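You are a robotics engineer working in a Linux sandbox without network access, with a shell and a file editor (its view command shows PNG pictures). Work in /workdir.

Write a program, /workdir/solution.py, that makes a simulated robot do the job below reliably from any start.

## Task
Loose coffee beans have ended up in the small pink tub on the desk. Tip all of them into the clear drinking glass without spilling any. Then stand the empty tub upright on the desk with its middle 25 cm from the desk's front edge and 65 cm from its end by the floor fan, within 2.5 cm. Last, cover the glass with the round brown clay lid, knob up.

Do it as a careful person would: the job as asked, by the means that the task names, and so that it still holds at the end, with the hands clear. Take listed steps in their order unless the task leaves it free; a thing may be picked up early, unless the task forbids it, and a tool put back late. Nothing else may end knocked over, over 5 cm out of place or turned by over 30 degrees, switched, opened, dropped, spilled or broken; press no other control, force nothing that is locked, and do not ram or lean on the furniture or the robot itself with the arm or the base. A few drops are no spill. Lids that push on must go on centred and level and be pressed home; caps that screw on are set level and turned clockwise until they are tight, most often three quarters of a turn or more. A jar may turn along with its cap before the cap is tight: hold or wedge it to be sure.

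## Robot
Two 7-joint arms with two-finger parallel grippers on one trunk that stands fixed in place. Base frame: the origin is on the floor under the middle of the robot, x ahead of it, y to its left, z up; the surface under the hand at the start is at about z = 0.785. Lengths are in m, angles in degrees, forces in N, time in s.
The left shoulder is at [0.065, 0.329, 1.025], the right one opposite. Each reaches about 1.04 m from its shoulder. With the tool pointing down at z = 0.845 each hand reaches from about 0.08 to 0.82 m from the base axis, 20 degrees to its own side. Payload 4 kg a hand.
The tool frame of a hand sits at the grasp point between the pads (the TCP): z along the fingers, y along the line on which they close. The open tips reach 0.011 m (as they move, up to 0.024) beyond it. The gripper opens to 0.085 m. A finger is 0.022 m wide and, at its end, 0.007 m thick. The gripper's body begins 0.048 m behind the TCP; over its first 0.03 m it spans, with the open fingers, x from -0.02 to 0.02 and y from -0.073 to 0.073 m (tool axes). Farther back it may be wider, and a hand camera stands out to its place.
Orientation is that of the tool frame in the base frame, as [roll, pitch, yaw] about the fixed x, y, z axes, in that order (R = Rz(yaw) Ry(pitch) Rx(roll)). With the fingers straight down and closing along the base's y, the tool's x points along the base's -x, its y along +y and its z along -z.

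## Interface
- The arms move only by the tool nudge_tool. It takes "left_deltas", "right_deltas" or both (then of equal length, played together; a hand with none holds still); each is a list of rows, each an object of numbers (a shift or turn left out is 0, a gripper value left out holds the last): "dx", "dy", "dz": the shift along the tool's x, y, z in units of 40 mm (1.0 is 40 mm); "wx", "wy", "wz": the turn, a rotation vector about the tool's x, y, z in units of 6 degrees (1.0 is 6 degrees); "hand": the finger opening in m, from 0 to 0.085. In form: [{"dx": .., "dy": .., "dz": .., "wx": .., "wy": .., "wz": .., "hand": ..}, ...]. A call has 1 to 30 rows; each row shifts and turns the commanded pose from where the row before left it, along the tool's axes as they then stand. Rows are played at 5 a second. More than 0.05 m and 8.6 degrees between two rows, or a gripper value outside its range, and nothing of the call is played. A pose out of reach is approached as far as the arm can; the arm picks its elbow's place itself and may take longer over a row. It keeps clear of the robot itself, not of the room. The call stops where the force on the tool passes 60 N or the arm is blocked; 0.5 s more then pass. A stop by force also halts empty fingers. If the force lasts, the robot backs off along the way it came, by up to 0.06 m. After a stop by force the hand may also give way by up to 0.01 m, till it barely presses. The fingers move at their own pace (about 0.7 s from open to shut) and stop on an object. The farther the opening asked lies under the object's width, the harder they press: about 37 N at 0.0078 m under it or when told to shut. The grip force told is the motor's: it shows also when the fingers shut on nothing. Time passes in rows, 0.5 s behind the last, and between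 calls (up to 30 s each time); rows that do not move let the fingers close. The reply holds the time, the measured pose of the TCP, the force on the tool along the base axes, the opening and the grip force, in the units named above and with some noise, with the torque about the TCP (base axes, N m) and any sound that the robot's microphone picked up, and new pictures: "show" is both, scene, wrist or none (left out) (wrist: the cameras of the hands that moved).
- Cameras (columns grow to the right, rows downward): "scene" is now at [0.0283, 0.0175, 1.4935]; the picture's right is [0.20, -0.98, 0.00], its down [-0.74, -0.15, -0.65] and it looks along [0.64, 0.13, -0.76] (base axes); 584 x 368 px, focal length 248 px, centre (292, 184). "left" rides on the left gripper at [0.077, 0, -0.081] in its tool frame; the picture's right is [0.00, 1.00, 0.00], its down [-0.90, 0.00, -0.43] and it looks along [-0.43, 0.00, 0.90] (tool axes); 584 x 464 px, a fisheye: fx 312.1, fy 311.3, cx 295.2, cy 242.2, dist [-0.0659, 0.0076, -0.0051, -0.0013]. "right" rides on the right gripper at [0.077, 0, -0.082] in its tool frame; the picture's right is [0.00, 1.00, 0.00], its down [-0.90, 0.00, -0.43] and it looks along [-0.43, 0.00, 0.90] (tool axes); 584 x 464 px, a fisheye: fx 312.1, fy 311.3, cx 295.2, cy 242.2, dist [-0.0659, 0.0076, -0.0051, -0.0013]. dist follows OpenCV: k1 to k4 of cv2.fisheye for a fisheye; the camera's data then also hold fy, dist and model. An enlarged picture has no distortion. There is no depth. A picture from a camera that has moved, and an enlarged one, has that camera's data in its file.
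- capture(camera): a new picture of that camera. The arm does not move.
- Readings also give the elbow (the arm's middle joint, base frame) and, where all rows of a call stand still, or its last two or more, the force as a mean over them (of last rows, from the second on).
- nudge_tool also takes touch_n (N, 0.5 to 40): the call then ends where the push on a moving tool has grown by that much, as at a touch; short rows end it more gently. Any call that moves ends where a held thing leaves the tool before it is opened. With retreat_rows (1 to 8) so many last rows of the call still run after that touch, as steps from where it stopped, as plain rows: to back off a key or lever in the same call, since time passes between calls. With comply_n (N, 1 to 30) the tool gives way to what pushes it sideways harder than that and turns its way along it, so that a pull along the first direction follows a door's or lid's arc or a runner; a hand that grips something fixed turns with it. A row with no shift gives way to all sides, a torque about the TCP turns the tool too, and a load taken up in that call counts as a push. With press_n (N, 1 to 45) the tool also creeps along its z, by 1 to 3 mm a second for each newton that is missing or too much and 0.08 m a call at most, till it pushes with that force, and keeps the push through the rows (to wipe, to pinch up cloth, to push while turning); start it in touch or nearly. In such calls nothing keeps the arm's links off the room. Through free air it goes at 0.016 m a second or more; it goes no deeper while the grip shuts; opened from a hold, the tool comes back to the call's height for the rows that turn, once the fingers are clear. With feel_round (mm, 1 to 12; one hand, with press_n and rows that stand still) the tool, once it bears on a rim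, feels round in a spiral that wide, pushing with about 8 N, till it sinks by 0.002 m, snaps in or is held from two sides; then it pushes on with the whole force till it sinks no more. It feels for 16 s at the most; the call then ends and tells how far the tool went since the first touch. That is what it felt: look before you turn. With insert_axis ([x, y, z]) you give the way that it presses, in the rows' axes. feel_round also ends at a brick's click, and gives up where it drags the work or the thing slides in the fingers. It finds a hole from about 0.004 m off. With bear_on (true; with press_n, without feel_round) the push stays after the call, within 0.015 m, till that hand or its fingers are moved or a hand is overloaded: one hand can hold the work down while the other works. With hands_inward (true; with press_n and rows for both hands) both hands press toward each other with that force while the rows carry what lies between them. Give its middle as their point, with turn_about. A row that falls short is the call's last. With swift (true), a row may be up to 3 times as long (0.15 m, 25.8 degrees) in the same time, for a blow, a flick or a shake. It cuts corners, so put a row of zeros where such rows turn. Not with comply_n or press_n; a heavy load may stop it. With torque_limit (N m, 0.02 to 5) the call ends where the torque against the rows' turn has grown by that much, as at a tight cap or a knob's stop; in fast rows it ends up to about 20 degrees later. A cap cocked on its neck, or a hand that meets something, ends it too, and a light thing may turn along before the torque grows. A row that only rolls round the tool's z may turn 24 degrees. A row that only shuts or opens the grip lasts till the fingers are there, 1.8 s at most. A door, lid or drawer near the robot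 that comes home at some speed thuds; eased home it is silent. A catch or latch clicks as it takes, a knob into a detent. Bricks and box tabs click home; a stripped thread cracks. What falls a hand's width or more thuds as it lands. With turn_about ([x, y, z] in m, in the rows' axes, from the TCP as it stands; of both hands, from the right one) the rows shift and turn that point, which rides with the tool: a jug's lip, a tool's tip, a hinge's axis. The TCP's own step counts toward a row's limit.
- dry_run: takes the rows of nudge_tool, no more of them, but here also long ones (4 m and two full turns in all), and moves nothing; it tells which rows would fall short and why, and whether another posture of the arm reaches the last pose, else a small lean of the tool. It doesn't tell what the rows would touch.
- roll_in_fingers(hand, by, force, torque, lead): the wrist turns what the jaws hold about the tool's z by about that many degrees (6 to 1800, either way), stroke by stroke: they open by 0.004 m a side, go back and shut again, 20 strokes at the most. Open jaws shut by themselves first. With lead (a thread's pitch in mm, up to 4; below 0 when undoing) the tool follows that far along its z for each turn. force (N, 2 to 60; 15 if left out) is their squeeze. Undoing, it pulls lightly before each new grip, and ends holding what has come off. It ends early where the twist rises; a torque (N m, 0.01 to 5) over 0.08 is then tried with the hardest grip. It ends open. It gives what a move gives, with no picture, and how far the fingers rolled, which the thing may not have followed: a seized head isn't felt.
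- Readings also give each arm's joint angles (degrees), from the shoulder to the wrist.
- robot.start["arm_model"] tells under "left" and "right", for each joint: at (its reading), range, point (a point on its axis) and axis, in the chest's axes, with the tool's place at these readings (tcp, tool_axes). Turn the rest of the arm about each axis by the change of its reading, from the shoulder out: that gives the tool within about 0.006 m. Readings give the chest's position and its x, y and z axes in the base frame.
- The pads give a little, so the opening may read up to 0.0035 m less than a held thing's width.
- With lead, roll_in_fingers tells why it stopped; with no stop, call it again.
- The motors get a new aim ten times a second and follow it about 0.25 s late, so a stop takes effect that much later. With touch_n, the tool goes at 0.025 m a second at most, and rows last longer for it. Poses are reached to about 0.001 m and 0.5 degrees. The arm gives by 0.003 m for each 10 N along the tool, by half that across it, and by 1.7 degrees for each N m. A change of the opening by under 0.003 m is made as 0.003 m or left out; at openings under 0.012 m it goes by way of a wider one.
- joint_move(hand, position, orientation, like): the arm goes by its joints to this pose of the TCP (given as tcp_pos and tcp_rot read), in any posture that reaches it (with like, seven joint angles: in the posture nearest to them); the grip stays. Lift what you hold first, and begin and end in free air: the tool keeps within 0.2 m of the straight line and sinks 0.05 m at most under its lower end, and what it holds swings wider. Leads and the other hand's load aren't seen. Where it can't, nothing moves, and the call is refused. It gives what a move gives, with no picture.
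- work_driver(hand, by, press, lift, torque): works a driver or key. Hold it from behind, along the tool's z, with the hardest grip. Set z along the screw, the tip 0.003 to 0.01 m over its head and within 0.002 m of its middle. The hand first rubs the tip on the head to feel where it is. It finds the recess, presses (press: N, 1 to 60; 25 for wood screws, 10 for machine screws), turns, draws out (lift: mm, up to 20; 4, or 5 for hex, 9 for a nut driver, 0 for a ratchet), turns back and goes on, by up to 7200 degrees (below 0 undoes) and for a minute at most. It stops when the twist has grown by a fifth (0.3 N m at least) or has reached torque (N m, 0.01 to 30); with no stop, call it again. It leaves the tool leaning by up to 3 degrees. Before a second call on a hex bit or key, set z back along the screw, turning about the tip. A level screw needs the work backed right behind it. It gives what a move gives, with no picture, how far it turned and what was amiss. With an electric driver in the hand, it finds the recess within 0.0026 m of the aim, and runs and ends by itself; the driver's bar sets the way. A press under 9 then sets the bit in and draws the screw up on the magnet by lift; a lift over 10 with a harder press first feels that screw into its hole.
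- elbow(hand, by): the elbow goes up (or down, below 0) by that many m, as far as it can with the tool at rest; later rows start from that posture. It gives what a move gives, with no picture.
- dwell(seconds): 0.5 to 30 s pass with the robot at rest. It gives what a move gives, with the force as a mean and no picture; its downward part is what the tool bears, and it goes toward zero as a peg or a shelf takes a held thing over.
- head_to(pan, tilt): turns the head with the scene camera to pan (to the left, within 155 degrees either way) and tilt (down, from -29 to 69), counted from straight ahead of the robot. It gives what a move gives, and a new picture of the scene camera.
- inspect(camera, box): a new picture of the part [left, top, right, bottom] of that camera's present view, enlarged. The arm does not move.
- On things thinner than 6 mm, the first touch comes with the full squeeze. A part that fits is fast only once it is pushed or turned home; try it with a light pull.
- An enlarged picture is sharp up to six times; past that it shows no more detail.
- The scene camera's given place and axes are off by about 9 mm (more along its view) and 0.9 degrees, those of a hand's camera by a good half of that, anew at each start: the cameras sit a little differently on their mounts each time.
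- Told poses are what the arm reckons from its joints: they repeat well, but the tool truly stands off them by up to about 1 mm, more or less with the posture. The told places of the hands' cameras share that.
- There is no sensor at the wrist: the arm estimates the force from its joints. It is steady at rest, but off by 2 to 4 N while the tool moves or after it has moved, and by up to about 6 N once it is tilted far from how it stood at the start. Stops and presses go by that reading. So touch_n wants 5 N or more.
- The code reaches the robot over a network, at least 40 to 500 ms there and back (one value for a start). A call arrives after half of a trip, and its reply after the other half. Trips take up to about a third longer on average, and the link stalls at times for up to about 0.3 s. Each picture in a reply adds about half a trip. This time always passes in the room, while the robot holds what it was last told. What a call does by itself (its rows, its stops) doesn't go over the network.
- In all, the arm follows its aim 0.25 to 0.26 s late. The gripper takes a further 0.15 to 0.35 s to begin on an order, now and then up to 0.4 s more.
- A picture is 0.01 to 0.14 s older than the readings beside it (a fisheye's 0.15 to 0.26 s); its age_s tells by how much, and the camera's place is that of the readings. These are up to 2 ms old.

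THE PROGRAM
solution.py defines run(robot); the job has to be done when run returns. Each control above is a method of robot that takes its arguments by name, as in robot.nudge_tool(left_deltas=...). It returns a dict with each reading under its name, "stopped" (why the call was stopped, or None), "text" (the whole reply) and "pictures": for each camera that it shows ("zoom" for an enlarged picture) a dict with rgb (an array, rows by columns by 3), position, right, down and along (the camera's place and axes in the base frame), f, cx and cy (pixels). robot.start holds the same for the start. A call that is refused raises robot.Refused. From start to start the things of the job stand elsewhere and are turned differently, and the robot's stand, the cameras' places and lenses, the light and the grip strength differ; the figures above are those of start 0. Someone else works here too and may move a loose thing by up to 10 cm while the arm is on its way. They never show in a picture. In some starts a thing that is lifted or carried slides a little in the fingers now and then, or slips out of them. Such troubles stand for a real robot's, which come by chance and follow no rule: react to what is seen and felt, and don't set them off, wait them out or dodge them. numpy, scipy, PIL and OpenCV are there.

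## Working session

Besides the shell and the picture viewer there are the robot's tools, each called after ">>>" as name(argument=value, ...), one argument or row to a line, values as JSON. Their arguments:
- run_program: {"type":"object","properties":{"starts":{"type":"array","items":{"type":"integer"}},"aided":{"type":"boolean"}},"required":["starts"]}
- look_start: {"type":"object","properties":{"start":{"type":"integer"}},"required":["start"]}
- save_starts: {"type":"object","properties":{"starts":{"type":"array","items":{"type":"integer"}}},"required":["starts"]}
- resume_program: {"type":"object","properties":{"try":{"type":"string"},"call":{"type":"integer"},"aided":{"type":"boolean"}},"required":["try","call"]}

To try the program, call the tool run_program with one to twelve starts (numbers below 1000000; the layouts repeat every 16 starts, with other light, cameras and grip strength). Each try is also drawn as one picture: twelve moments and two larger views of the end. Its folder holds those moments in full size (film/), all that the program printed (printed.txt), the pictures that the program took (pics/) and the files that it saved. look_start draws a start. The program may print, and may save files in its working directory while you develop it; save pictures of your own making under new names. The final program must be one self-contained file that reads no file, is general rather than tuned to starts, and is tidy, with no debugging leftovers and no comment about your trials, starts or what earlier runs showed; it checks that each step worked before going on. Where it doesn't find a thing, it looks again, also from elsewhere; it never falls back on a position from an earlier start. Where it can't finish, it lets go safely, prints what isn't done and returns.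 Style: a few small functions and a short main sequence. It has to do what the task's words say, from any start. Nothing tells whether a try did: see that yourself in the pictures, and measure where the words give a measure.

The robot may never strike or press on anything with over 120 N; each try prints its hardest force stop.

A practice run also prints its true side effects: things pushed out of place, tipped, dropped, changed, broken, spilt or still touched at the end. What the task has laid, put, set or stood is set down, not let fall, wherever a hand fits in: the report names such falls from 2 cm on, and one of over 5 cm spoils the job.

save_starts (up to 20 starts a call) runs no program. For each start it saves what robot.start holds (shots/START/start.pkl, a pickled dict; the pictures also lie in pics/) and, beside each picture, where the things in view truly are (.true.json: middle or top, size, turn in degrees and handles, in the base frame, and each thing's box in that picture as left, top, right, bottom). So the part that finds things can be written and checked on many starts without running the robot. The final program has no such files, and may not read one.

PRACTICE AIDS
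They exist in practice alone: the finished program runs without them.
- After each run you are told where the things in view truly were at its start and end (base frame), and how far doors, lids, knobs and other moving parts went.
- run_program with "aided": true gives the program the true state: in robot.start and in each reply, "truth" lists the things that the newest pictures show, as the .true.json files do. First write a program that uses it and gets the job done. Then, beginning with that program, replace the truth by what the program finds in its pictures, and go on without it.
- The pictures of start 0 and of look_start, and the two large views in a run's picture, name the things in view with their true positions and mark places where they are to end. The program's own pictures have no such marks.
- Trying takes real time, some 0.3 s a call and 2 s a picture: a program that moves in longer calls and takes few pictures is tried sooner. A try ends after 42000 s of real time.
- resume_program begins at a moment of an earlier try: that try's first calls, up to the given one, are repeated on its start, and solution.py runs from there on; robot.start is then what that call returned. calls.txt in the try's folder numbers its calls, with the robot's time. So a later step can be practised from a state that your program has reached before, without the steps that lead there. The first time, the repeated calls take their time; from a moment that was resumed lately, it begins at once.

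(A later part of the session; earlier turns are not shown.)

```bash
cd /workdir; cat dev/spy.py dev/build.sh dev/lib.py dev/ed.py dev/resume.py dev/why.py dev/errs.py
```

```text
# ---- development harness
import pickle as _pk, traceback as _tb, time as _time
np.set_printoptions(suppress=True,linewidth=200,legacy='1.25')
class Spy:
    def __init__(s,robot):
        s._r=robot; s.start=robot.start; s.Refused=robot.Refused; s.log=[('start',{},robot.start)]; s.truth={}; s.looks=[]
        s.note(robot.start)
    def note(s,r):
        s.fresh={t['name']:t for t in r.get('truth',[]) or []}; s.truth.update(s.fresh)
        s.last=r
    def __getattr__(s,n):
        f=getattr(s._r,n)
        def g(**k):
            r=f(**k); s.log.append((n,k,r)); s.note(r)
            if r.get('stopped') and 'as was asked' not in r['stopped']: print('call',len(s.log)-1,n,'STOP',r['stopped'][:70])
            g=s.fresh.get('drinking glass')
            if g and g.get('tilt',0)>0: print('call',len(s.log)-1,'GLASS TILT',g['tilt'])
            snd=[l[:150] for l in r['text'].split('\n') if l and not l.startswith(('left_','right_','chest','head','t:','left joints','right joints','stopped'))]
            if snd: print('call',len(s.log)-1,snd)
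            return r
        return g
_NAMES={'tub':'clip tub','glass':'drinking glass','lid':'teapot lid'}
_MID={'tub':-0.0275,'glass':0.06,'lid':0.015-0.026}
def _report(job,tag,seen):
    o=f'{len(SPY.log)-1:3d} t{SPY.last["t"]:.0f} {tag}:'
    for th in job.things:
        P=job.hand.pose@job.held if th is job.load else th.pose
        if th is not job.load and th not in seen: continue
        if P is None: o+=f' {th.name} none'; continue
        c=place(P,[0,0,_MID[th.name]]); t=SPY.truth.get(_NAMES[th.name])
        o+=f' {th.name}{"*" if th is job.load else ""}'
        if t and 'centre' in t: o+='e'+str(((c-t['centre'])*1000).round().astype(int).tolist()).replace(' ','')
        else: o+=str((place(inverse(job.desk),c)*1000).round().astype(int).tolist()).replace(' ','')
        if th is job.load:
            o+=f' tilt {np.degrees(np.arccos(min(P[2,2],1))):.0f}'+(f'/{t.get("tilt")}' if t else '')+f' fit {getattr(job,"dbg",0):.2f} w{job.hand.opening*1000:.0f}'
    open('detail.txt','a').write(o+'\n')
    if 'survey' in tag: print(o)
_look=Job.look
def _look2(job,*a,**k):
    before=dict(call=len(SPY.log),mount=job.mount,wood=job.wood,desk=job.desk,held=job.held,load=job.load and job.load.name,poses={t.name:(t.pose,t.floor) for t in job.things},name=job.hand.name)
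    SPY.looks.append(before)
    seen=_look(job,*a,**k); _report(job,sys._getframe(1).f_code.co_name,seen)
    before['after']=dict(held=job.held,poses={t.name:t.pose for t in seen})
    return seen
Job.look=_look2
_survey=survey
def survey(job):
    _survey(job); _report(job,'survey '+job.hand.name+f' spot {place(job.desk,[*SPOT,0])[:2].round(4)}',job.things)
import sys
_run=run
def run(robot):
    global SPY
    SPY=Spy(robot)
    try: _run(SPY)
    finally: _pk.dump(SPY.log,open('log.pkl','wb')); _pk.dump(SPY.looks,open('looks.pkl','wb'))
#!/bin/bash
# usage: build.sh [dev main file ...]  -> solution.py with the spy; "final" -> clean file
cd /workdir
if [ "$1" = final ]; then cat src/*.py > solution.py
else cat src/*.py "$@" dev/spy.py > solution.py; fi
python3 -m py_compile solution.py && wc -l solution.py
import sys,pickle,glob,os,time
sys.path.insert(0,'/workdir/dev')
from layouts import layout
for n in sorted(glob.glob('/workdir/src/*.py')):
    if 'main' not in n: exec(compile(open(n).read(),n,'exec'))
def load_run(d):
    log=pickle.load(open(f'{d}/log.pkl','rb')); s=int(d.split('start')[-1])
    st,th=layout(s%16)
    D=th['near desk']; desk=shift(*D['centre'][:2],DESK_Z)@turn(z=D['yaw'])@shift(-.3525,-.635)
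    name='right' if s%16==1 else 'left'
    pics=[r['pictures'][name] for n,k,r in log if name in r.get('pictures',{})]
    return log,th,desk,name,pics
def save(name,ims,cols=None,scale=1):
    ims=[np.nan_to_num(i).clip(0,255).astype(np.uint8) for i in ims]; ims=[np.dstack([i]*3) if i.ndim==2 else i for i in ims]
    cols=cols or len(ims); h=max(i.shape[0] for i in ims); w=max(i.shape[1] for i in ims)
    M=np.zeros((h*((len(ims)+cols-1)//cols),w*cols,3),np.uint8)
    for k,i in enumerate(ims): M[k//cols*h:k//cols*h+i.shape[0],k%cols*w:k%cols*w+i.shape[1]]=i
    if scale!=1: M=cv2.resize(M,None,fx=scale,fy=scale,interpolation=cv2.INTER_AREA if scale<1 else cv2.INTER_CUBIC)
    cv2.imwrite('/workdir/pics/'+name,M[...,::-1])
def tool_of(r,name):
    T=shift(*r[name+'_tcp_pos']); T[:3,:3]=Rotation.from_euler('xyz',r[name+'_tcp_rot'],degrees=True).as_matrix(); return T
def mkview(r,name,mount=np.eye(4),wood=(0,0),slack=.001):
    v=View(r['pictures'][name],tool_of(r,name),r[name+'_gripper_width']).corrected(mount,wood,slack); v.rgb=r['pictures'][name]['rgb']
    return v
def looks(d):
    log=pickle.load(open(f'{d}/log.pkl','rb'))
    for L in pickle.load(open(f'{d}/looks.pkl','rb')):
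        if L['call']>=len(log): continue
        r=log[L['call']][2]; v=mkview(r,L['name'],L['mount'],L['wood']); T={t.name:t for t in loose_things()}
        for n,(p,f) in L['poses'].items(): T[n].pose,T[n].floor=p,f
        yield L,r,v,T
def look_at(d,call): return next(x for x in looks(d) if x[0]['call']==call)
def replies(log,name): return [r for n,k,r in log if name in r.get('pictures',{})]
def wood_of(views,desk):
    g=ground(desk,np.arange(0.02,.3,.01),np.arange(.1,.9,.01))
    return np.nanmedian(np.concatenate([v.at(g)[:2].reshape(2,-1) for v in views],1),1)
def truths(th):
    return dict(tub=shift(*th['clip tub']['centre'][:2],.84)@turn(z=th['clip tub']['yaw']),glass=shift(*th['drinking glass']['centre'][:2],DESK_Z),lid=shift(*th['teapot lid']['centre'][:2],DESK_Z+KNOB_Z))
np.set_printoptions(suppress=True,linewidth=200,legacy='1.25')
def overlay(v,ptsets,scale=4,margin=15,gain=1.6,img=None):
    P=[v.project(p) for p in ptsets]; A=np.concatenate(P); lo=np.maximum(A.min(0).astype(int)-margin,0); hi=np.minimum(A.max(0).astype(int)+margin,v.rgb.shape[1::-1])
    src=v.rgb*gain if img is None else np.dstack([np.nan_to_num(img)]*3)
    im=cv2.resize(src[lo[1]:hi[1],lo[0]:hi[0]].clip(0,255).astype(np.uint8),None,fx=scale,fy=scale,interpolation=cv2.INTER_CUBIC)
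    for p,c in zip(P,[(0,255,0),(255,255,0),(0,255,255),(255,0,0)]):
        for q in (p-lo+.5)*scale-.5: cv2.circle(im,tuple(q.round().astype(int).tolist()),1,c,-1)
    return im
def sub(f,a,b):
    f='/workdir/src/'+f; s=open(f).read(); assert s.count(a)==1,(f,a,s.count(a)); open(f,'w').write(s.replace(a,b))
def between(f,a,b,new):
    f='/workdir/src/'+f; s=open(f).read(); i=s.index(a); j=s.index(b,i) if b else len(s); open(f,'w').write(s[:i]+new+s[j:])
import pickle as _p
def resumed(robot,d,call):
    """Job state of an earlier try just after the look at this call."""
    log=_p.load(open(f'/workdir/runs/{d}/log.pkl','rb')); Ls=_p.load(open(f'/workdir/runs/{d}/looks.pkl','rb'))
    now=robot.start; robot.start=log[0][2]; job=Job(robot); job.hand.read(now); job.idle.read(now)
    L=[l for l in Ls if l['call']<=call][-1]
    job.mount,job.wood,job.desk=L['mount'],L['wood'],L['desk']; job.held=L.get('after',L)['held']
    for t in job.things:
        t.pose,t.floor=L['poses'][t.name]; t.pose=L.get('after',{}).get('poses',{}).get(t.name,t.pose)
        if t.name==L['load']: job.load=t
    job.fixed+=[[x,y,z,z,0,r] for (x,y,z),r in zip(place(job.desk@shift(.375,.72,.35),SHADE_BALLS[:,:3]),SHADE_BALLS[:,3])]
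    return job
exec(open('/workdir/dev/lib.py').read())
import warnings; warnings.simplefilter('ignore')
ims=[]
for a in sys.argv[1:]:
    d,call,name=a.split(':'); L,r,v,T=look_at(glob.glob(f'/workdir/runs/{d}')[0],int(call)); th=T[name]
    if L['load']==name: P=v.tool@L['held']
    else:
        th.find(v,L['desk']); print(a,round(th.info[0],2),[(((p-th.pose)[:2,3]*1000).round().tolist(),round(s,2),round(f,2),round(c,2)) for p,s,f,c in th.info[1:]]); P=th.pose
    P,f,c=fit([v],P,th.shape,th.edge,[.01,.01,.005*(L['load']==name),0,0,0],.006); print('  from last pose',round(f,2),round(c,2),(fit.info[0]*1000).round(1)[::3])
    eye=v.pose[:3,3]; pts,out=th.shape(place(inverse(P),eye)); sp=place(P,pts); out=out@P[:3,:3].T
    hp=.5*np.median(np.linalg.norm(sp-eye,axis=1))/v.focal[0]; off=np.arange(-40,41)*hp
    col=np.mean([v.at(sp[:,None]+off[:,None]*out[:,None]+s*np.cross(P[:3,2],out)[:,None]) for s in np.linspace(-.002,.002,5)],0)
    big=lambda x:cv2.resize(np.nan_to_num(x).astype(np.float32),(324,324),interpolation=cv2.INTER_NEAREST)
    o=overlay(v,[sp],2); o=cv2.resize(o,None,fx=324/max(o.shape),fy=324/max(o.shape),interpolation=cv2.INTER_AREA)
    ims+=[o,big(128+(col[0]-col[1])*400),big(128+(col[2]-np.nanmedian(col[2]))*150),big(th.edge(*col)*50)]
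save('crop.png',ims,4)
exec(open('/workdir/dev/lib.py').read())
log=pickle.load(open(sys.argv[1]+'/log.pkl','rb'))
for i in range(1,len(log)):
    n,k,r=log[i]
    if n!='nudge_tool': continue
    name='left' if 'left_deltas' in k else 'right'
    T=tool_of(log[i-1][2],name)
    for w in k[name+'_deltas']: T=T@shift(*[.04*w.get(a,0) for a in('dx','dy','dz')])@turn(*[6*w.get(a,0) for a in('wx','wy','wz')])
    f,a=apart(T,tool_of(r,name))
    if f>.002 or a>1: print(i,len(k[name+'_deltas']),((tool_of(r,name)-T)[:3,3]*1000).round(1),round(a,1),r[name+'_joint angles'],[l for l in r['text'].split('\n') if not l.startswith(('left_','right_','chest','head','t:','left joints','right joints'))])
```

```bash
cd /workdir; dev/build.sh
```

```text
983 solution.py
```

>>> run_program(
  starts=[32,33,34,35,36,37,38,39,40,41,42,43],
  aided=true,
)

```text
start 32: the program ran to its end; ended at 145 s after 56 calls; force stops 0; side effects: none; picture: runs/016_start32/film.png
truly, at the start (base frame, m): clip tub middle [0.857, 0.339, 0.812], turned 0.0 degrees; drinking glass middle [0.681, 0.377, 0.845], turned -8.0 degrees; near desk middle [0.802, 0.175, 0.392], turned 0.0 degrees; teapot lid middle [0.548, 0.182, 0.8], turned -110.0 degrees; study lamp shade middle [0.84, 0.248, 1.136], turned to -70.0 degrees (shut -70.0, open 10.0)
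truly, at the end (base frame, m): clip tub middle [0.703, 0.192, 0.812], turned 30.0 degrees; drinking glass middle [0.681, 0.377, 0.845], turned -8.0 degrees; near desk middle [0.802, 0.175, 0.392], turned 0.0 degrees; teapot lid middle [0.682, 0.377, 0.92], turned -110.0 degrees; study lamp shade middle [0.84, 0.248, 1.136], turned to -70.0 degrees (shut -70.0, open 10.0); school atlas middle [0.615, 0.65, 0.792], turned 62.0 degrees; school book middle [0.925, 0.63, 0.812], turned -6.0 degrees; wooden toy house middle [1.098, 0.41, 0.976], turned 0.0 degrees; school book middle [0.933, 0.64, 0.801], turned -1.0 degrees; school book middle [0.925, 0.65, 0.79], turned 4.0 degrees
truly, parts that move: study lamp shade turns from -70 (shut) to 10 (open) degrees: -70 at the start, -70 to -70 on the way, -70 at the end; clock winding key turns from 0 (shut) to 360 (open) degrees: -0 at the start, -0 to -0 on the way, -0 at the end; study lamp switch slides from 0 (shut) to 14 (open) mm: 0 at the start, 0 to 0 on the way, 0 at the end
 12 t44 survey left spot [0.6983 0.1881]: tube[1,-1,1] glasse[-2,-2,0] lide[-3,-2,0]

start 33: the program crashed; ended at 28 s after 7 calls; force stops 0; side effects: none; picture: runs/016_start33/film.png
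truly, at the start (base frame, m): clip tub middle [0.605, -0.501, 0.812], turned -45.0 degrees; drinking glass middle [0.519, -0.291, 0.845], turned -177.0 degrees; near desk middle [0.621, -0.514, 0.392], turned -45.0 degrees; teapot lid middle [0.281, -0.549, 0.8], turned -2.0 degrees; study lamp shade middle [0.698, -0.489, 1.136], turned to -70.0 degrees (shut -70.0, open 10.0)
truly, at the end (base frame, m): clip tub middle [0.605, -0.501, 0.812], turned -45.0 degrees; drinking glass middle [0.519, -0.291, 0.845], turned -177.0 degrees; near desk middle [0.621, -0.514, 0.392], turned -45.0 degrees; teapot lid middle [0.281, -0.549, 0.8], turned -2.0 degrees; study lamp shade middle [0.698, -0.489, 1.136], turned to -70.0 degrees (shut -70.0, open 10.0); school atlas middle [0.824, -0.046, 0.792], turned 17.0 degrees
truly, parts that move: study lamp shade turns from -70 (shut) to 10 (open) degrees: -70 at the start, -70 to -70 on the way, -70 at the end
Traceback (most recent call last):
  File "solution.py", line 982, in run
    try: _run(SPY)
         ~~~~^^^^^
  File "solution.py", line 922, in run
    step(job)
    ~~~~^^^^^
  File "solution.py", line 976, in survey
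    _survey(job); _report(job,'survey '+job.hand.name+f' spot {place(job.desk,[*SPOT,0])[:2].round(4)}',job.things)
    ~~~~~~~^^^^^
  File "solution.py", line 840, in survey
    hand.swing_to(pose)
    ~~~~~~~~~~~~~^^^^^^
  File "solution.py", line 693, in swing_to
    self.read(self.robot.joint_move(hand=self.name, position=pose[:3, 3].tolist(),
              ~~~~~~~~~~~~~~~~~~~~~^^^^^^^^^^^^^^^^^^^^^^^^^^^^^^^^^^^^^^^^^^^^^^^
  File "solution.py", line 942, in g
    r=f(**k); s.log.append((n,k,r)); s.note(r)
Refused: it found no way there; nothing moved

start 34: the program ran to its end; ended at 79 s after 20 calls; force stops 0; side effects: none; picture: runs/016_start34/film.png
truly, at the start (base frame, m): clip tub middle [0.957, 0.196, 0.812], turned 0.0 degrees; drinking glass middle [0.659, 0.35, 0.845], turned -116.0 degrees; near desk middle [0.802, 0.125, 0.392], turned 0.0 degrees; teapot lid middle [0.524, -0.15, 0.8], turned -29.0 degrees
truly, at the end (base frame, m): clip tub middle [0.957, 0.196, 0.812], turned 0.0 degrees; drinking glass middle [0.659, 0.35, 0.845], turned -116.0 degrees; near desk middle [0.802, 0.125, 0.392], turned 0.0 degrees; teapot lid middle [0.524, -0.15, 0.8], turned -29.0 degrees; study lamp shade middle [0.84, 0.198, 1.136], turned to -70.0 degrees (shut -70.0, open 10.0); alarm clock middle [0.98, -0.02, 0.869], turned -50.0 degrees; clock winding key middle [1.014, 0.008, 0.853], turned to -0.0 degrees (shut 0.0, open 360.0); ballpoint pen middle [0.785, -0.14, 0.79], turned 65.0 degrees; tape roll middle [0.965, -0.14, 0.8], turned -47.0 degrees; mobile phone middle [0.9, -0.2, 0.789], turned 20.0 degrees; clock speaker middle [1.115, -0.12, 0.897], turned 0.0 degrees; study lamp switch middle [1.11,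 0.198, 0.812], slid to 0.0 (shut 0.0, open 0.014); wooden toy house middle [1.098, 0.36, 0.976], turned 0.0 degrees
truly, parts that move: study lamp shade turns from -70 (shut) to 10 (open) degrees: -70 at the start, -70 to -70 on the way, -70 at the end; clock winding key turns from 0 (shut) to 360 (open) degrees: -0 at the start, -0 to -0 on the way, -0 at the end; study lamp switch slides from 0 (shut) to 14 (open) mm: 0 at the start, 0 to 0 on the way, 0 at the end
 12 t52 survey left spot [0.7009 0.1414]: tube[2,1,1] glasse[0,-1,0] lide[0,-1,0]
there is no free way for the arm
the tub was not where it had been
there is no free way for the arm
there is no free way for the arm

start 35: the program ran to its end; ended at 153 s after 56 calls; force stops 0; side effects: none; picture: runs/016_start35/film.png
truly, at the start (base frame, m): clip tub middle [0.869, 0.342, 0.812], turned 0.0 degrees; drinking glass middle [0.672, 0.311, 0.845], turned 172.0 degrees; near desk middle [0.852, 0.125, 0.392], turned 0.0 degrees; teapot lid middle [0.589, -0.225, 0.8], turned -8.0 degrees
truly, at the end (base frame, m): clip tub middle [0.752, 0.143, 0.812], turned 30.0 degrees; drinking glass middle [0.672, 0.311, 0.845], turned 172.0 degrees; near desk middle [0.852, 0.125, 0.392], turned 0.0 degrees; teapot lid middle [0.673, 0.31, 0.92], turned 82.0 degrees; study lamp shade middle [0.89, 0.198, 1.136], turned to -70.0 degrees (shut -70.0, open 10.0); school atlas middle [0.665, 0.6, 0.792], turned 62.0 degrees
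truly, parts that move: study lamp shade turns from -70 (shut) to 10 (open) degrees: -70 at the start, -70 to -70 on the way, -70 at the end; clock winding key turns from 0 (shut) to 360 (open) degrees: -0 at the start, -0 to -0 on the way, -0 at the end; study lamp switch slides from 0 (shut) to 14 (open) mm: 0 at the start, 0 to 0 on the way, 0 at the end
 12 t50 survey left spot [0.7508 0.142 ]: tube[2,-2,1] glasse[1,-1,0] lide[-1,-2,0]

start 36: the program ran to its end; ended at 165 s after 56 calls; force stops 0; side effects: none; picture: runs/016_start36/film.png
truly, at the start (base frame, m): clip tub middle [0.934, 0.329, 0.812], turned 0.0 degrees; drinking glass middle [0.57, 0.148, 0.845], turned 55.0 degrees; near desk middle [0.802, 0.125, 0.392], turned 0.0 degrees; teapot lid middle [0.657, 0.003, 0.8], turned -16.0 degrees
truly, at the end (base frame, m): clip tub middle [0.701, 0.142, 0.812], turned -61.0 degrees; drinking glass middle [0.57, 0.148, 0.845], turned 55.0 degrees; near desk middle [0.802, 0.125, 0.392], turned 0.0 degrees; teapot lid middle [0.57, 0.148, 0.92], turned -16.0 degrees; study lamp shade middle [0.84, 0.198, 1.136], turned to -70.0 degrees (shut -70.0, open 10.0); ballpoint pen middle [0.785, -0.14, 0.79], turned 65.0 degrees
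truly, parts that move: study lamp shade turns from -70 (shut) to 10 (open) degrees: -70 at the start, -70 to -70 on the way, -70 at the end; clock winding key turns from 0 (shut) to 360 (open) degrees: -0 at the start, -0 to -0 on the way, -0 at the end; study lamp switch slides from 0 (shut) to 14 (open) mm: 0 at the start, 0 to 0 on the way, 0 at the end
 12 t52 survey left spot [0.7006 0.143 ]: tube[-2,1,1] glasse[-1,1,0] lide[-1,0,0]

start 37: the program ran to its end; ended at 169 s after 56 calls; force stops 0; side effects: none; picture: runs/016_start37/film.png
truly, at the start (base frame, m): clip tub middle [0.388, 0.824, 0.812], turned 45.0 degrees; drinking glass middle [0.193, 0.661, 0.845], turned -163.0 degrees; near desk middle [0.515, 0.62, 0.392], turned 45.0 degrees; teapot lid middle [0.446, 0.293, 0.8], turned 118.0 degrees; study lamp shade middle [0.489, 0.698, 1.136], turned to -70.0 degrees (shut -70.0, open 10.0)
truly, at the end (base frame, m): clip tub middle [0.431, 0.56, 0.812], turned 90.0 degrees; drinking glass middle [0.193, 0.661, 0.845], turned -163.0 degrees; near desk middle [0.515, 0.62, 0.392], turned 45.0 degrees; teapot lid middle [0.193, 0.662, 0.92], turned -137.0 degrees; school atlas middle [0.046, 0.824, 0.792], turned 107.0 degrees; study lamp shade middle [0.489, 0.698, 1.136], turned to -70.0 degrees (shut -70.0, open 10.0); school book middle [0.28, 1.029, 0.812], turned 39.0 degrees; school book middle [0.278, 1.042, 0.801], turned 44.0 degrees; school book middle [0.265, 1.043, 0.79], turned 49.0 degrees
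truly, parts that move: study lamp shade turns from -70 (shut) to 10 (open) degrees: -70 at the start, -70 to -70 on the way, -70 at the end; study lamp switch slides from 0 (shut) to 14 (open) mm: 0 at the start, 0 to 0 on the way, 0 at the end; clock winding key turns from 0 (shut) to 360 (open) degrees: -0 at the start, -0 to -0 on the way, -0 at the end
 12 t47 survey left spot [0.4309 0.5603]: tube[2,-1,1] glasse[1,-1,0] lide[-1,0,0]

start 38: the program ran to its end; ended at 163 s after 56 calls; force stops 0; side effects: none; picture: runs/016_start38/film.png
truly, at the start (base frame, m): clip tub middle [0.817, 0.099, 0.812], turned 0.0 degrees; drinking glass middle [0.517, 0.31, 0.845], turned -33.0 degrees; near desk middle [0.802, 0.125, 0.392], turned 0.0 degrees; teapot lid middle [0.534, -0.011, 0.8], turned -107.0 degrees
truly, at the end (base frame, m): clip tub middle [0.704, 0.139, 0.812], turned -74.0 degrees; drinking glass middle [0.517, 0.31, 0.845], turned -33.0 degrees; near desk middle [0.802, 0.125, 0.392], turned 0.0 degrees; teapot lid middle [0.519, 0.311, 0.92], turned -31.0 degrees; study lamp shade middle [0.84, 0.198, 1.136], turned to -70.0 degrees (shut -70.0, open 10.0); school atlas middle [0.615, 0.6, 0.792], turned 62.0 degrees
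truly, parts that move: study lamp shade turns from -70 (shut) to 10 (open) degrees: -70 at the start, -70 to -70 on the way, -70 at the end; clock winding key turns from 0 (shut) to 360 (open) degrees: -0 at the start, -0 to -0 on the way, -0 at the end; study lamp switch slides from 0 (shut) to 14 (open) mm: 0 at the start, 0 to 0 on the way, 0 at the end
 12 t51 survey left spot [0.6979 0.1385]: tube[1,1,1] glasse[-4,-3,0] lide[-1,-4,0]

start 39: the program ran to its end; ended at 93 s after 26 calls; force stops 0; side effects: none; picture: runs/016_start39/film.png
truly, at the start (base frame, m): clip tub middle [0.922, 0.14, 0.812], turned 0.0 degrees; drinking glass middle [0.508, 0.157, 0.845], turned 60.0 degrees; near desk middle [0.802, 0.125, 0.392], turned 0.0 degrees; teapot lid middle [0.498, 0.036, 0.8], turned -178.0 degrees
truly, at the end (base frame, m): clip tub middle [0.922, 0.14, 0.812], turned 0.0 degrees; drinking glass middle [0.508, 0.157, 0.845], turned 60.0 degrees; near desk middle [0.802, 0.125, 0.392], turned 0.0 degrees; teapot lid middle [0.498, 0.036, 0.8], turned -178.0 degrees; study lamp shade middle [0.84, 0.198, 1.136], turned to -70.0 degrees (shut -70.0, open 10.0); school atlas middle [0.615, 0.6, 0.792], turned 62.0 degrees; alarm clock middle [0.98, -0.02, 0.869], turned -50.0 degrees; clock winding key middle [1.014, 0.008, 0.853], turned to -0.0 degrees (shut 0.0, open 360.0); ballpoint pen middle [0.785, -0.14, 0.79], turned 65.0 degrees; wooden toy house middle [1.098, 0.36, 0.976], turned 0.0 degrees
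truly, parts that move: study lamp shade turns from -70 (shut) to 10 (open) degrees: -70 at the start, -70 to -70 on the way, -70 at the end; clock winding key turns from 0 (shut) to 360 (open) degrees: -0 at the start, -0 to -0 on the way, -0 at the end; study lamp switch slides from 0 (shut) to 14 (open) mm: 0 at the start, 0 to 0 on the way, 0 at the end
 12 t51 survey left spot [0.6977 0.1402]: tube[-1,3,1] glasse[-4,0,0] lide[-3,2,0]
there is no free way for the arm
the tub was not where it had been
the tub was not where it had been
the tub was not where it had been

start 40: the program ran to its end; ended at 190 s after 56 calls; force stops 0; side effects: none; picture: runs/016_start40/film.png
truly, at the start (base frame, m): clip tub middle [0.798, 0.257, 0.812], turned 0.0 degrees; drinking glass middle [0.505, 0.352, 0.845], turned -57.0 degrees; near desk middle [0.802, 0.125, 0.392], turned 0.0 degrees; teapot lid middle [0.673, -0.008, 0.8], turned 180.0 degrees; study lamp shade middle [0.84, 0.198, 1.136], turned to -70.0 degrees (shut -70.0, open 10.0)
truly, at the end (base frame, m): clip tub middle [0.701, 0.14, 0.812], turned 0.0 degrees; drinking glass middle [0.505, 0.352, 0.845], turned -57.0 degrees; near desk middle [0.802, 0.125, 0.392], turned 0.0 degrees; teapot lid middle [0.504, 0.352, 0.92], turned 150.0 degrees; school atlas middle [0.615, 0.6, 0.792], turned 62.0 degrees; study lamp shade middle [0.84, 0.198, 1.136], turned to -70.0 degrees (shut -70.0, open 10.0)
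truly, parts that move: study lamp shade turns from -70 (shut) to 10 (open) degrees: -70 at the start, -70 to -70 on the way, -70 at the end; clock winding key turns from 0 (shut) to 360 (open) degrees: -0 at the start, -0 to -0 on the way, -0 at the end; study lamp switch slides from 0 (shut) to 14 (open) mm: 0 at the start, 0 to 0 on the way, 0 at the end
 12 t55 survey left spot [0.7005 0.1405]: tube[2,-1,1] glasse[-1,-1,0] lide[-1,-2,0]

start 41: the program ran to its end; ended at 196 s after 62 calls; force stops 0; side effects: none; picture: runs/016_start41/film.png
truly, at the start (base frame, m): clip tub middle [0.837, 0.234, 0.812], turned 0.0 degrees; drinking glass middle [0.51, 0.409, 0.845], turned -97.0 degrees; near desk middle [0.802, 0.175, 0.392], turned 0.0 degrees; teapot lid middle [0.652, 0.002, 0.8], turned 77.0 degrees; study lamp shade middle [0.84, 0.248, 1.136], turned to -70.0 degrees (shut -70.0, open 10.0)
truly, at the end (base frame, m): clip tub middle [0.702, 0.192, 0.812], turned -14.0 degrees; drinking glass middle [0.51, 0.409, 0.845], turned -97.0 degrees; near desk middle [0.802, 0.175, 0.392], turned 0.0 degrees; teapot lid middle [0.511, 0.409, 0.92], turned 93.0 degrees; school atlas middle [0.615, 0.65, 0.792], turned 62.0 degrees; study lamp shade middle [0.84, 0.248, 1.136], turned to -70.0 degrees (shut -70.0, open 10.0)
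truly, parts that move: study lamp shade turns from -70 (shut) to 10 (open) degrees: -70 at the start, -70 to -70 on the way, -70 at the end; clock winding key turns from 0 (shut) to 360 (open) degrees: -0 at the start, -0 to -0 on the way, -0 at the end
 12 t48 survey left spot [0.7001 0.1909]: tube[2,2,1] glasse[-1,0,0] lide[0,0,0]
the tub was not where it had been

start 42: the program ran to its end; ended at 170 s after 56 calls; force stops 0; side effects: none; picture: runs/016_start42/film.png
truly, at the start (base frame, m): clip tub middle [0.909, 0.239, 0.812], turned 0.0 degrees; drinking glass middle [0.599, 0.408, 0.845], turned -77.0 degrees; near desk middle [0.802, 0.175, 0.392], turned 0.0 degrees; teapot lid middle [0.494, -0.146, 0.8], turned -167.0 degrees
truly, at the end (base frame, m): clip tub middle [0.7, 0.189, 0.812], turned -90.0 degrees; drinking glass middle [0.599, 0.408, 0.845], turned -77.0 degrees; near desk middle [0.802, 0.175, 0.392], turned 0.0 degrees; teapot lid middle [0.6, 0.409, 0.92], turned -92.0 degrees; school atlas middle [0.615, 0.65, 0.792], turned 62.0 degrees; study lamp shade middle [0.84, 0.248, 1.136], turned to -70.0 degrees (shut -70.0, open 10.0)
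truly, parts that move: study lamp shade turns from -70 (shut) to 10 (open) degrees: -70 at the start, -70 to -70 on the way, -70 at the end; clock winding key turns from 0 (shut) to 360 (open) degrees: -0 at the start, -0 to -0 on the way, -0 at the end; study lamp switch slides from 0 (shut) to 14 (open) mm: 0 at the start, 0 to 0 on the way, 0 at the end
 12 t52 survey left spot [0.7005 0.1911]: tube[2,3,1] glasse[0,0,0] lide[-1,0,0]

start 43: the program ran to its end; ended at 178 s after 64 calls; force stops 0; side effects: none; picture: runs/016_start43/film.png
truly, at the start (base frame, m): clip tub middle [0.893, 0.372, 0.812], turned 0.0 degrees; drinking glass middle [0.588, 0.348, 0.845], turned 29.0 degrees; near desk middle [0.802, 0.125, 0.392], turned 0.0 degrees; teapot lid middle [0.509, -0.151, 0.8], turned -112.0 degrees
truly, at the end (base frame, m): clip tub middle [0.703, 0.144, 0.812], turned -45.0 degrees; drinking glass middle [0.609, 0.347, 0.845], turned 34.0 degrees; near desk middle [0.802, 0.125, 0.392], turned 0.0 degrees; teapot lid middle [0.552, -0.111, 0.8], turned -110.0 degrees; school atlas middle [0.615, 0.6, 0.792], turned 62.0 degrees; study lamp shade middle [0.84, 0.198, 1.136], turned to -70.0 degrees (shut -70.0, open 10.0)
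truly, parts that move: study lamp shade turns from -70 (shut) to 10 (open) degrees: -70 at the start, -70 to -70 on the way, -70 at the end; clock winding key turns from 0 (shut) to 360 (open) degrees: -0 at the start, -0 to -0 on the way, -0 at the end; study lamp switch slides from 0 (shut) to 14 (open) mm: 0 at the start, 0 to 0 on the way, 0 at the end
 12 t51 survey left spot [0.7013 0.1481]: tube[-4,-3,1] glasse[-2,-1,0] lide[-2,0,0]
the glass was not where it had been
the tub found nothing to stand on
the lid is not in the fingers as it should be
the lid is not in the fingers as it should be
the hand did not arrive (it fell short)
the hand did not arrive (it fell short)
```

```bash
cd /workdir; for s in 32 34 35 36 37 38 39 40 41 42 43; do echo == $s; cat runs/016_start$s/detail.txt; done
```

```text
== 32
 12 t44 survey left spot [0.6983 0.1881]: tube[1,-1,1] glasse[-2,-2,0] lide[-3,-2,0]
 14 t55 confirm: tube[-3,-2,1]
 19 t64 take: tub*e[-4,-2,1] tilt 0/0 fit 1.00 w3
 21 t70 confirm: tub*e[-3,1,2] tilt 1/1 fit 1.00 w3 glasse[-4,-2,0] lide[-3,-2,0]
 23 t75 tip_beans: tub*e[-4,-1,2] tilt 50/50 fit 1.00 w3 glasse[-4,0,0]
 25 t80 tip_beans: tub*e[-3,-1,1] tilt 75/75 fit 1.00 w3 glasse[-4,-1,0]
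 27 t85 tip_beans: tub*e[-3,0,0] tilt 96/95 fit 1.00 w3 glasse[-5,0,0]
 29 t90 tip_beans: tub*e[-4,0,1] tilt 114/114 fit 0.96 w3
 31 t95 tip_beans: tub*e[-4,-1,1] tilt 137/136 fit 0.96 w3
 35 t111 stand_tub: tub*e[-3,-3,2] tilt 0/2 fit 1.00 w3
 40 t119 confirm: tube[-3,-2,1] glasse[-4,-1,0]
 42 t123 confirm: tube[-2,-4,1] lide[-3,-3,0]
 47 t131 take: tube[-1,-4,1] lid*e[-3,-3,3] tilt 1/0 fit 1.00 w20
 49 t135 confirm: tube[-1,-4,1] glasse[-1,-2,0] lid*e[-2,-3,2] tilt 1/1 fit 0.86 w20
 51 t138 cover_glass: tube[4,7,1] lid*e[-3,-3,3] tilt 1/1 fit 0.96 w20
 56 t145 confirm: tube[0,-5,1] lide[-2,-3,0]
== 34
 12 t52 survey left spot [0.7009 0.1414]: tube[2,1,1] glasse[0,-1,0] lide[0,-1,0]
 14 t64 confirm:
 16 t67 confirm:
 18 t74 search: lide[1,0,0]
 20 t79 search: tube[1,-1,1] glasse[0,-1,0]
== 35
 12 t50 survey left spot [0.7508 0.142 ]: tube[2,-2,1] glasse[1,-1,0] lide[-1,-2,0]
 14 t62 confirm: tube[0,0,1]
 19 t70 take: tub*e[-1,0,1] tilt 1/0 fit 1.00 w3
 21 t75 confirm: tub*e[0,0,1] tilt 2/1 fit 1.00 w3 glasse[0,-1,0]
 23 t80 tip_beans: tub*e[-1,0,0] tilt 51/51 fit 1.00 w3 glasse[-1,0,0]
 25 t85 tip_beans: tub*e[0,-1,2] tilt 73/73 fit 1.00 w3 glasse[-1,0,0]
 27 t90 tip_beans: tub*e[0,2,0] tilt 95/95 fit 1.00 w3 glasse[-1,0,0]
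 29 t95 tip_beans: tub*e[0,2,0] tilt 114/115 fit 1.00 w3
 31 t100 tip_beans: tub*e[0,1,0] tilt 136/136 fit 0.98 w3
 35 t116 stand_tub: tub*e[-1,0,2] tilt 3/4 fit 1.00 w3
 40 t123 confirm: tube[0,-1,1] glasse[0,-1,0]
 42 t128 confirm: lide[-1,0,0]
 47 t136 take: lid*e[-1,0,2] tilt 2/0 fit 1.00 w20
 49 t142 confirm: tube[1,-2,1] glasse[1,-1,0] lid*e[0,-1,1] tilt 1/5 fit 0.96 w20
 51 t145 cover_glass: tube[9,21,1] lid*e[-1,0,1] tilt 1/4 fit 0.96 w20
 56 t152 confirm: lide[0,-1,0]
== 36
 12 t52 survey left spot [0.7006 0.143 ]: tube[-2,1,1] glasse[-1,1,0] lide[-1,0,0]
 14 t66 confirm: tube[-1,1,1]
 19 t74 take: tub*e[-1,1,0] tilt 1/0 fit 1.00 w3
 21 t82 confirm: tub*e[-1,0,-1] tilt 1/0 fit 1.00 w3 glasse[-1,3,0] lide[-1,2,0]
 23 t87 tip_beans: tub*e[0,2,0] tilt 49/49 fit 1.00 w3 glasse[-1,2,0] lide[-1,2,0]
 25 t92 tip_beans: tub*e[0,2,0] tilt 75/75 fit 1.00 w3 glasse[-1,2,0]
 27 t98 tip_beans: tub*e[0,2,0] tilt 95/95 fit 1.00 w3 glasse[-1,2,0]
 29 t103 tip_beans: tub*e[0,2,1] tilt 115/116 fit 0.98 w3 glasse[-1,2,0]
 31 t108 tip_beans: tub*e[0,2,2] tilt 135/135 fit 1.00 w3
 35 t123 stand_tub: tub*e[-1,0,-2] tilt 0/0 fit 1.00 w3
 40 t132 confirm: tube[0,2,1]
 42 t139 confirm: lide[-1,1,0]
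 47 t148 take: lid*e[-1,2,2] tilt 1/0 fit 1.00 w20
 49 t154 confirm: tube[0,1,1] glasse[-1,1,0] lid*e[0,2,0] tilt 1/1 fit 1.00 w20
 51 t156 cover_glass: tube[0,1,1] lid*e[-1,2,0] tilt 0/0 fit 1.00 w20
 56 t165 confirm: tube[0,1,1] lide[0,2,0]
== 37
 12 t47 survey left spot [0.4309 0.5603]: tube[2,-1,1] glasse[1,-1,0] lide[-1,0,0]
 14 t61 confirm: tube[1,1,1]
 19 t71 take: tub*e[1,0,0] tilt 1/0 fit 1.00 w3
 21 t78 confirm: tub*e[1,0,-1] tilt 1/1 fit 1.00 w3 glasse[-1,1,0]
 23 t84 tip_beans: tub*e[0,0,-1] tilt 49/49 fit 1.00 w3 glasse[0,0,0]
 25 t89 tip_beans: tub*e[0,0,0] tilt 74/75 fit 0.94 w3 glasse[0,0,0]
 27 t95 tip_beans: tub*e[1,-2,1] tilt 99/96 fit 0.98 w3
 29 t101 tip_beans: tub*e[2,-3,1] tilt 114/112 fit 0.94 w3
 31 t106 tip_beans: tub*e[0,-1,2] tilt 133/133 fit 0.96 w3
 35 t123 stand_tub: tub*e[1,0,1] tilt 1/1 fit 1.00 w3
 40 t132 confirm: tube[1,1,1] lide[1,2,0]
 42 t140 confirm: lide[2,0,0]
 47 t149 take: lid*e[1,0,1] tilt 1/0 fit 1.00 w20
 49 t157 confirm: glasse[0,1,0] lid*e[0,1,0] tilt 1/1 fit 1.00 w20
 51 t160 cover_glass: lid*e[1,0,1] tilt 2/1 fit 0.96 w19
 56 t169 confirm: lide[0,1,0]
== 38
 12 t51 survey left spot [0.6979 0.1385]: tube[1,1,1] glasse[-4,-3,0] lide[-1,-4,0]
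 14 t66 confirm: tube[-2,-2,1]
 19 t73 take: tub*e[-4,-3,2] tilt 0/0 fit 1.00 w3
 21 t82 confirm: tub*e[-5,-4,4] tilt 0/1 fit 1.00 w3 glasse[-5,-10,0] lide[-3,-16,0]
 23 t88 tip_beans: tub*e[-8,0,0] tilt 49/51 fit 1.00 w3 glasse[-10,0,0] lide[-9,-3,0]
 25 t95 tip_beans: tub*e[-7,3,-2] tilt 76/76 fit 1.00 w3 glasse[-8,3,0] lide[-11,1,0]
 27 t102 tip_beans: tub*e[-4,4,-3] tilt 95/95 fit 1.00 w3 glasse[-7,5,0] lide[-10,7,0]
 29 t107 tip_beans: tub*e[-2,2,-4] tilt 114/115 fit 0.98 w3 glasse[-9,9,0] lide[-12,8,0]
 31 t112 tip_beans: tub*e[-1,1,-3] tilt 136/136 fit 1.00 w3 lide[-12,14,0]
 35 t128 stand_tub: tub*e[-7,0,4] tilt 2/5 fit 1.00 w3 lide[-10,-5,0]
 40 t135 confirm: tube[-6,-2,1] lide[-9,-6,0]
 42 t140 confirm: lide[-6,2,0]
 47 t148 take: lid*e[-7,1,4] tilt 0/0 fit 1.00 w20
 49 t154 confirm: glasse[-4,-4,0] lid*e[-5,-4,3] tilt 2/4 fit 1.00 w20
 51 t157 cover_glass: lid*e[-5,-4,3] tilt 1/2 fit 0.96 w20
 56 t163 confirm: lide[-5,-3,0]
== 39
 12 t51 survey left spot [0.6977 0.1402]: tube[-1,3,1] glasse[-4,0,0] lide[-3,2,0]
 14 t63 confirm:
 16 t67 confirm:
 18 t72 search: tube[-1,1,1]
 20 t79 confirm:
 22 t83 search: tube[-2,1,1]
 24 t88 confirm:
 26 t93 search: tube[-1,1,1] lide[-4,1,0]
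== 40
 12 t55 survey left spot [0.7005 0.1405]: tube[2,-1,1] glasse[-1,-1,0] lide[-1,-2,0]
 14 t71 confirm: tube[-1,1,1] lide[-1,1,0]
 19 t81 take: tub*e[0,0,-1] tilt 0/0 fit 1.00 w3 lide[-1,1,0]
 21 t90 confirm: tub*e[1,0,-2] tilt 3/0 fit 1.00 w3 glasse[-1,1,0] lide[-1,3,0]
 23 t97 tip_beans: tub*e[-2,-1,2] tilt 53/52 fit 1.00 w3 glasse[-2,0,0] lide[-2,0,0]
 25 t105 tip_beans: tub*e[0,0,3] tilt 74/74 fit 1.00 w3 glasse[-1,-1,0] lide[-1,1,0]
 27 t112 tip_beans: tub*e[0,0,3] tilt 96/95 fit 1.00 w3 glasse[-2,-2,0] lide[-3,4,0]
 29 t118 tip_beans: tub*e[-1,1,3] tilt 115/114 fit 1.00 w3 glasse[-1,-3,0] lide[-2,6,0]
 31 t124 tip_beans: tub*e[0,1,2] tilt 136/134 fit 1.00 w3 lide[-3,8,0]
 35 t143 stand_tub: tub*e[-1,1,-1] tilt 2/2 fit 1.00 w3
 40 t153 confirm: tube[-1,0,1]
 42 t160 confirm: lide[-1,1,0]
 47 t169 take: lid*e[-1,1,2] tilt 1/0 fit 1.00 w19
 49 t177 confirm: tube[2,1,1] glasse[-1,1,0] lid*e[0,1,1] tilt 1/1 fit 1.00 w19
 51 t180 cover_glass: tube[3,-1,1] lid*e[1,1,0] tilt 2/1 fit 1.00 w19
 56 t189 confirm: tube[2,-1,1] lide[0,1,0]
== 41
 12 t48 survey left spot [0.7001 0.1909]: tube[2,2,1] glasse[-1,0,0] lide[0,0,0]
 14 t61 confirm:
 16 t67 search: tube[0,-1,1] lide[-1,-1,0]
 18 t75 confirm: tube[-2,-1,1]
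 23 t85 take: tub*e[-2,-1,0] tilt 1/0 fit 1.00 w3
 26 t96 confirm: tub*e[-2,-1,-1] tilt 4/5 fit 1.00 w3 glasse[-2,0,0] lide[-3,3,0]
 28 t104 tip_beans: tub*e[-1,1,1] tilt 48/49 fit 1.00 w3 glasse[-1,1,0]
 30 t111 tip_beans: tub*e[0,1,1] tilt 76/76 fit 1.00 w3 glasse[0,1,0] lide[-2,0,0]
 32 t119 tip_beans: tub*e[1,1,1] tilt 92/92 fit 1.00 w3 glasse[0,1,0] lide[-3,2,0]
 34 t125 tip_beans: tub*e[1,0,0] tilt 116/115 fit 1.00 w3 glasse[0,1,0] lide[-5,4,0]
 36 t131 tip_beans: tub*e[2,1,1] tilt 135/135 fit 1.00 w3
 41 t151 stand_tub: tub*e[-2,0,1] tilt 3/4 fit 1.00 w3
 46 t161 confirm: tube[-1,-1,1] lide[-1,0,0]
 48 t167 confirm: lide[-1,1,0]
 53 t176 take: lid*e[-1,1,2] tilt 0/0 fit 0.96 w20
 55 t183 confirm: glasse[-1,0,0] lid*e[-1,1,2] tilt 4/4 fit 0.96 w20
 57 t186 cover_glass: lid*e[-2,0,2] tilt 1/1 fit 1.00 w20
 62 t195 confirm: lide[-1,0,0]
== 42
 12 t52 survey left spot [0.7005 0.1911]: tube[2,3,1] glasse[0,0,0] lide[-1,0,0]
 14 t63 confirm: tube[-1,0,1]
 19 t71 take: tub*e[-2,-1,0] tilt 0/0 fit 1.00 w3
 21 t79 confirm: tub*e[-1,0,-1] tilt 0/1 fit 1.00 w3 glasse[-1,2,0]
 23 t85 tip_beans: tub*e[2,2,0] tilt 50/50 fit 1.00 w3 glasse[0,2,0]
 25 t92 tip_beans: tub*e[2,2,1] tilt 75/75 fit 1.00 w3 glasse[2,2,0] lide[0,2,0]
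 27 t99 tip_beans: tub*e[3,1,0] tilt 95/95 fit 1.00 w3 glasse[2,2,0] lide[-1,3,0]
 29 t104 tip_beans: tub*e[3,0,0] tilt 115/115 fit 1.00 w3 glasse[3,1,0]
 31 t108 tip_beans: tub*e[3,0,2] tilt 135/135 fit 1.00 w3
 35 t126 stand_tub: tub*e[0,2,-1] tilt 1/1 fit 1.00 w3 lide[2,2,0]
 40 t135 confirm: tube[1,2,1]
 42 t143 confirm: lide[1,2,0]
 47 t150 take: lid*e[0,2,3] tilt 1/0 fit 0.96 w19
 49 t160 confirm: tube[2,-1,1] glasse[-1,0,0] lid*e[-2,0,1] tilt 1/1 fit 1.00 w19
 51 t162 cover_glass: tube[0,-2,1] lid*e[-1,0,2] tilt 1/1 fit 1.00 w19
 56 t170 confirm: tube[1,-1,1] lide[-2,0,0]
== 43
 12 t51 survey left spot [0.7013 0.1481]: tube[-4,-3,1] glasse[-2,-1,0] lide[-2,0,0]
 14 t65 confirm: tube[-5,2,1]
 19 t72 take: tub*e[-3,2,-5] tilt 1/0 fit 1.00 w3
 21 t80 confirm: tub*e[0,3,-8] tilt 3/2 fit 1.00 w3
 23 t84 search: tub*e[-1,4,-7] tilt 3/2 fit 1.00 w3 lide[0,24,0]
 25 t86 search: tub*e[-1,4,-6] tilt 3/3 fit 1.00 w3 glasse[-1,6,0] lide[2,18,0]
 27 t91 confirm: tub*e[-1,3,-7] tilt 2/2 fit 1.00 w3 glasse[-7,6,0] lide[0,17,0]
 29 t96 tip_beans: tub*e[-6,-3,-3] tilt 50/51 fit 0.98 w3 glasse[-5,-2,0] lide[-2,3,0]
 31 t102 tip_beans: tub*e[-3,-4,2] tilt 77/76 fit 1.00 w3 glasse[-3,-4,0]
 33 t108 tip_beans: tub*e[-2,-5,3] tilt 94/94 fit 1.00 w3 glasse[-2,-6,0]
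 35 t113 tip_beans: tub*e[-1,-4,6] tilt 116/115 fit 1.00 w3 glasse[-5,-13,0]
 37 t118 tip_beans: tub*e[-2,-2,8] tilt 135/135 fit 0.91 w3
 41 t134 stand_tub: tub*e[-1,4,-6] tilt 4/4 fit 1.00 w3
 46 t142 stand_tub: tub*e[-1,4,-5] tilt 1/1 fit 1.00 w3 lide[4,13,0]
 51 t151 confirm: tube[-3,6,1] lide[4,13,0]
 53 t156 confirm: lide[1,5,0]
 62 t172 confirm: glasse[-5,2,0] lid*e[-57,434,232] tilt 59/0 fit 0.72 w0
```

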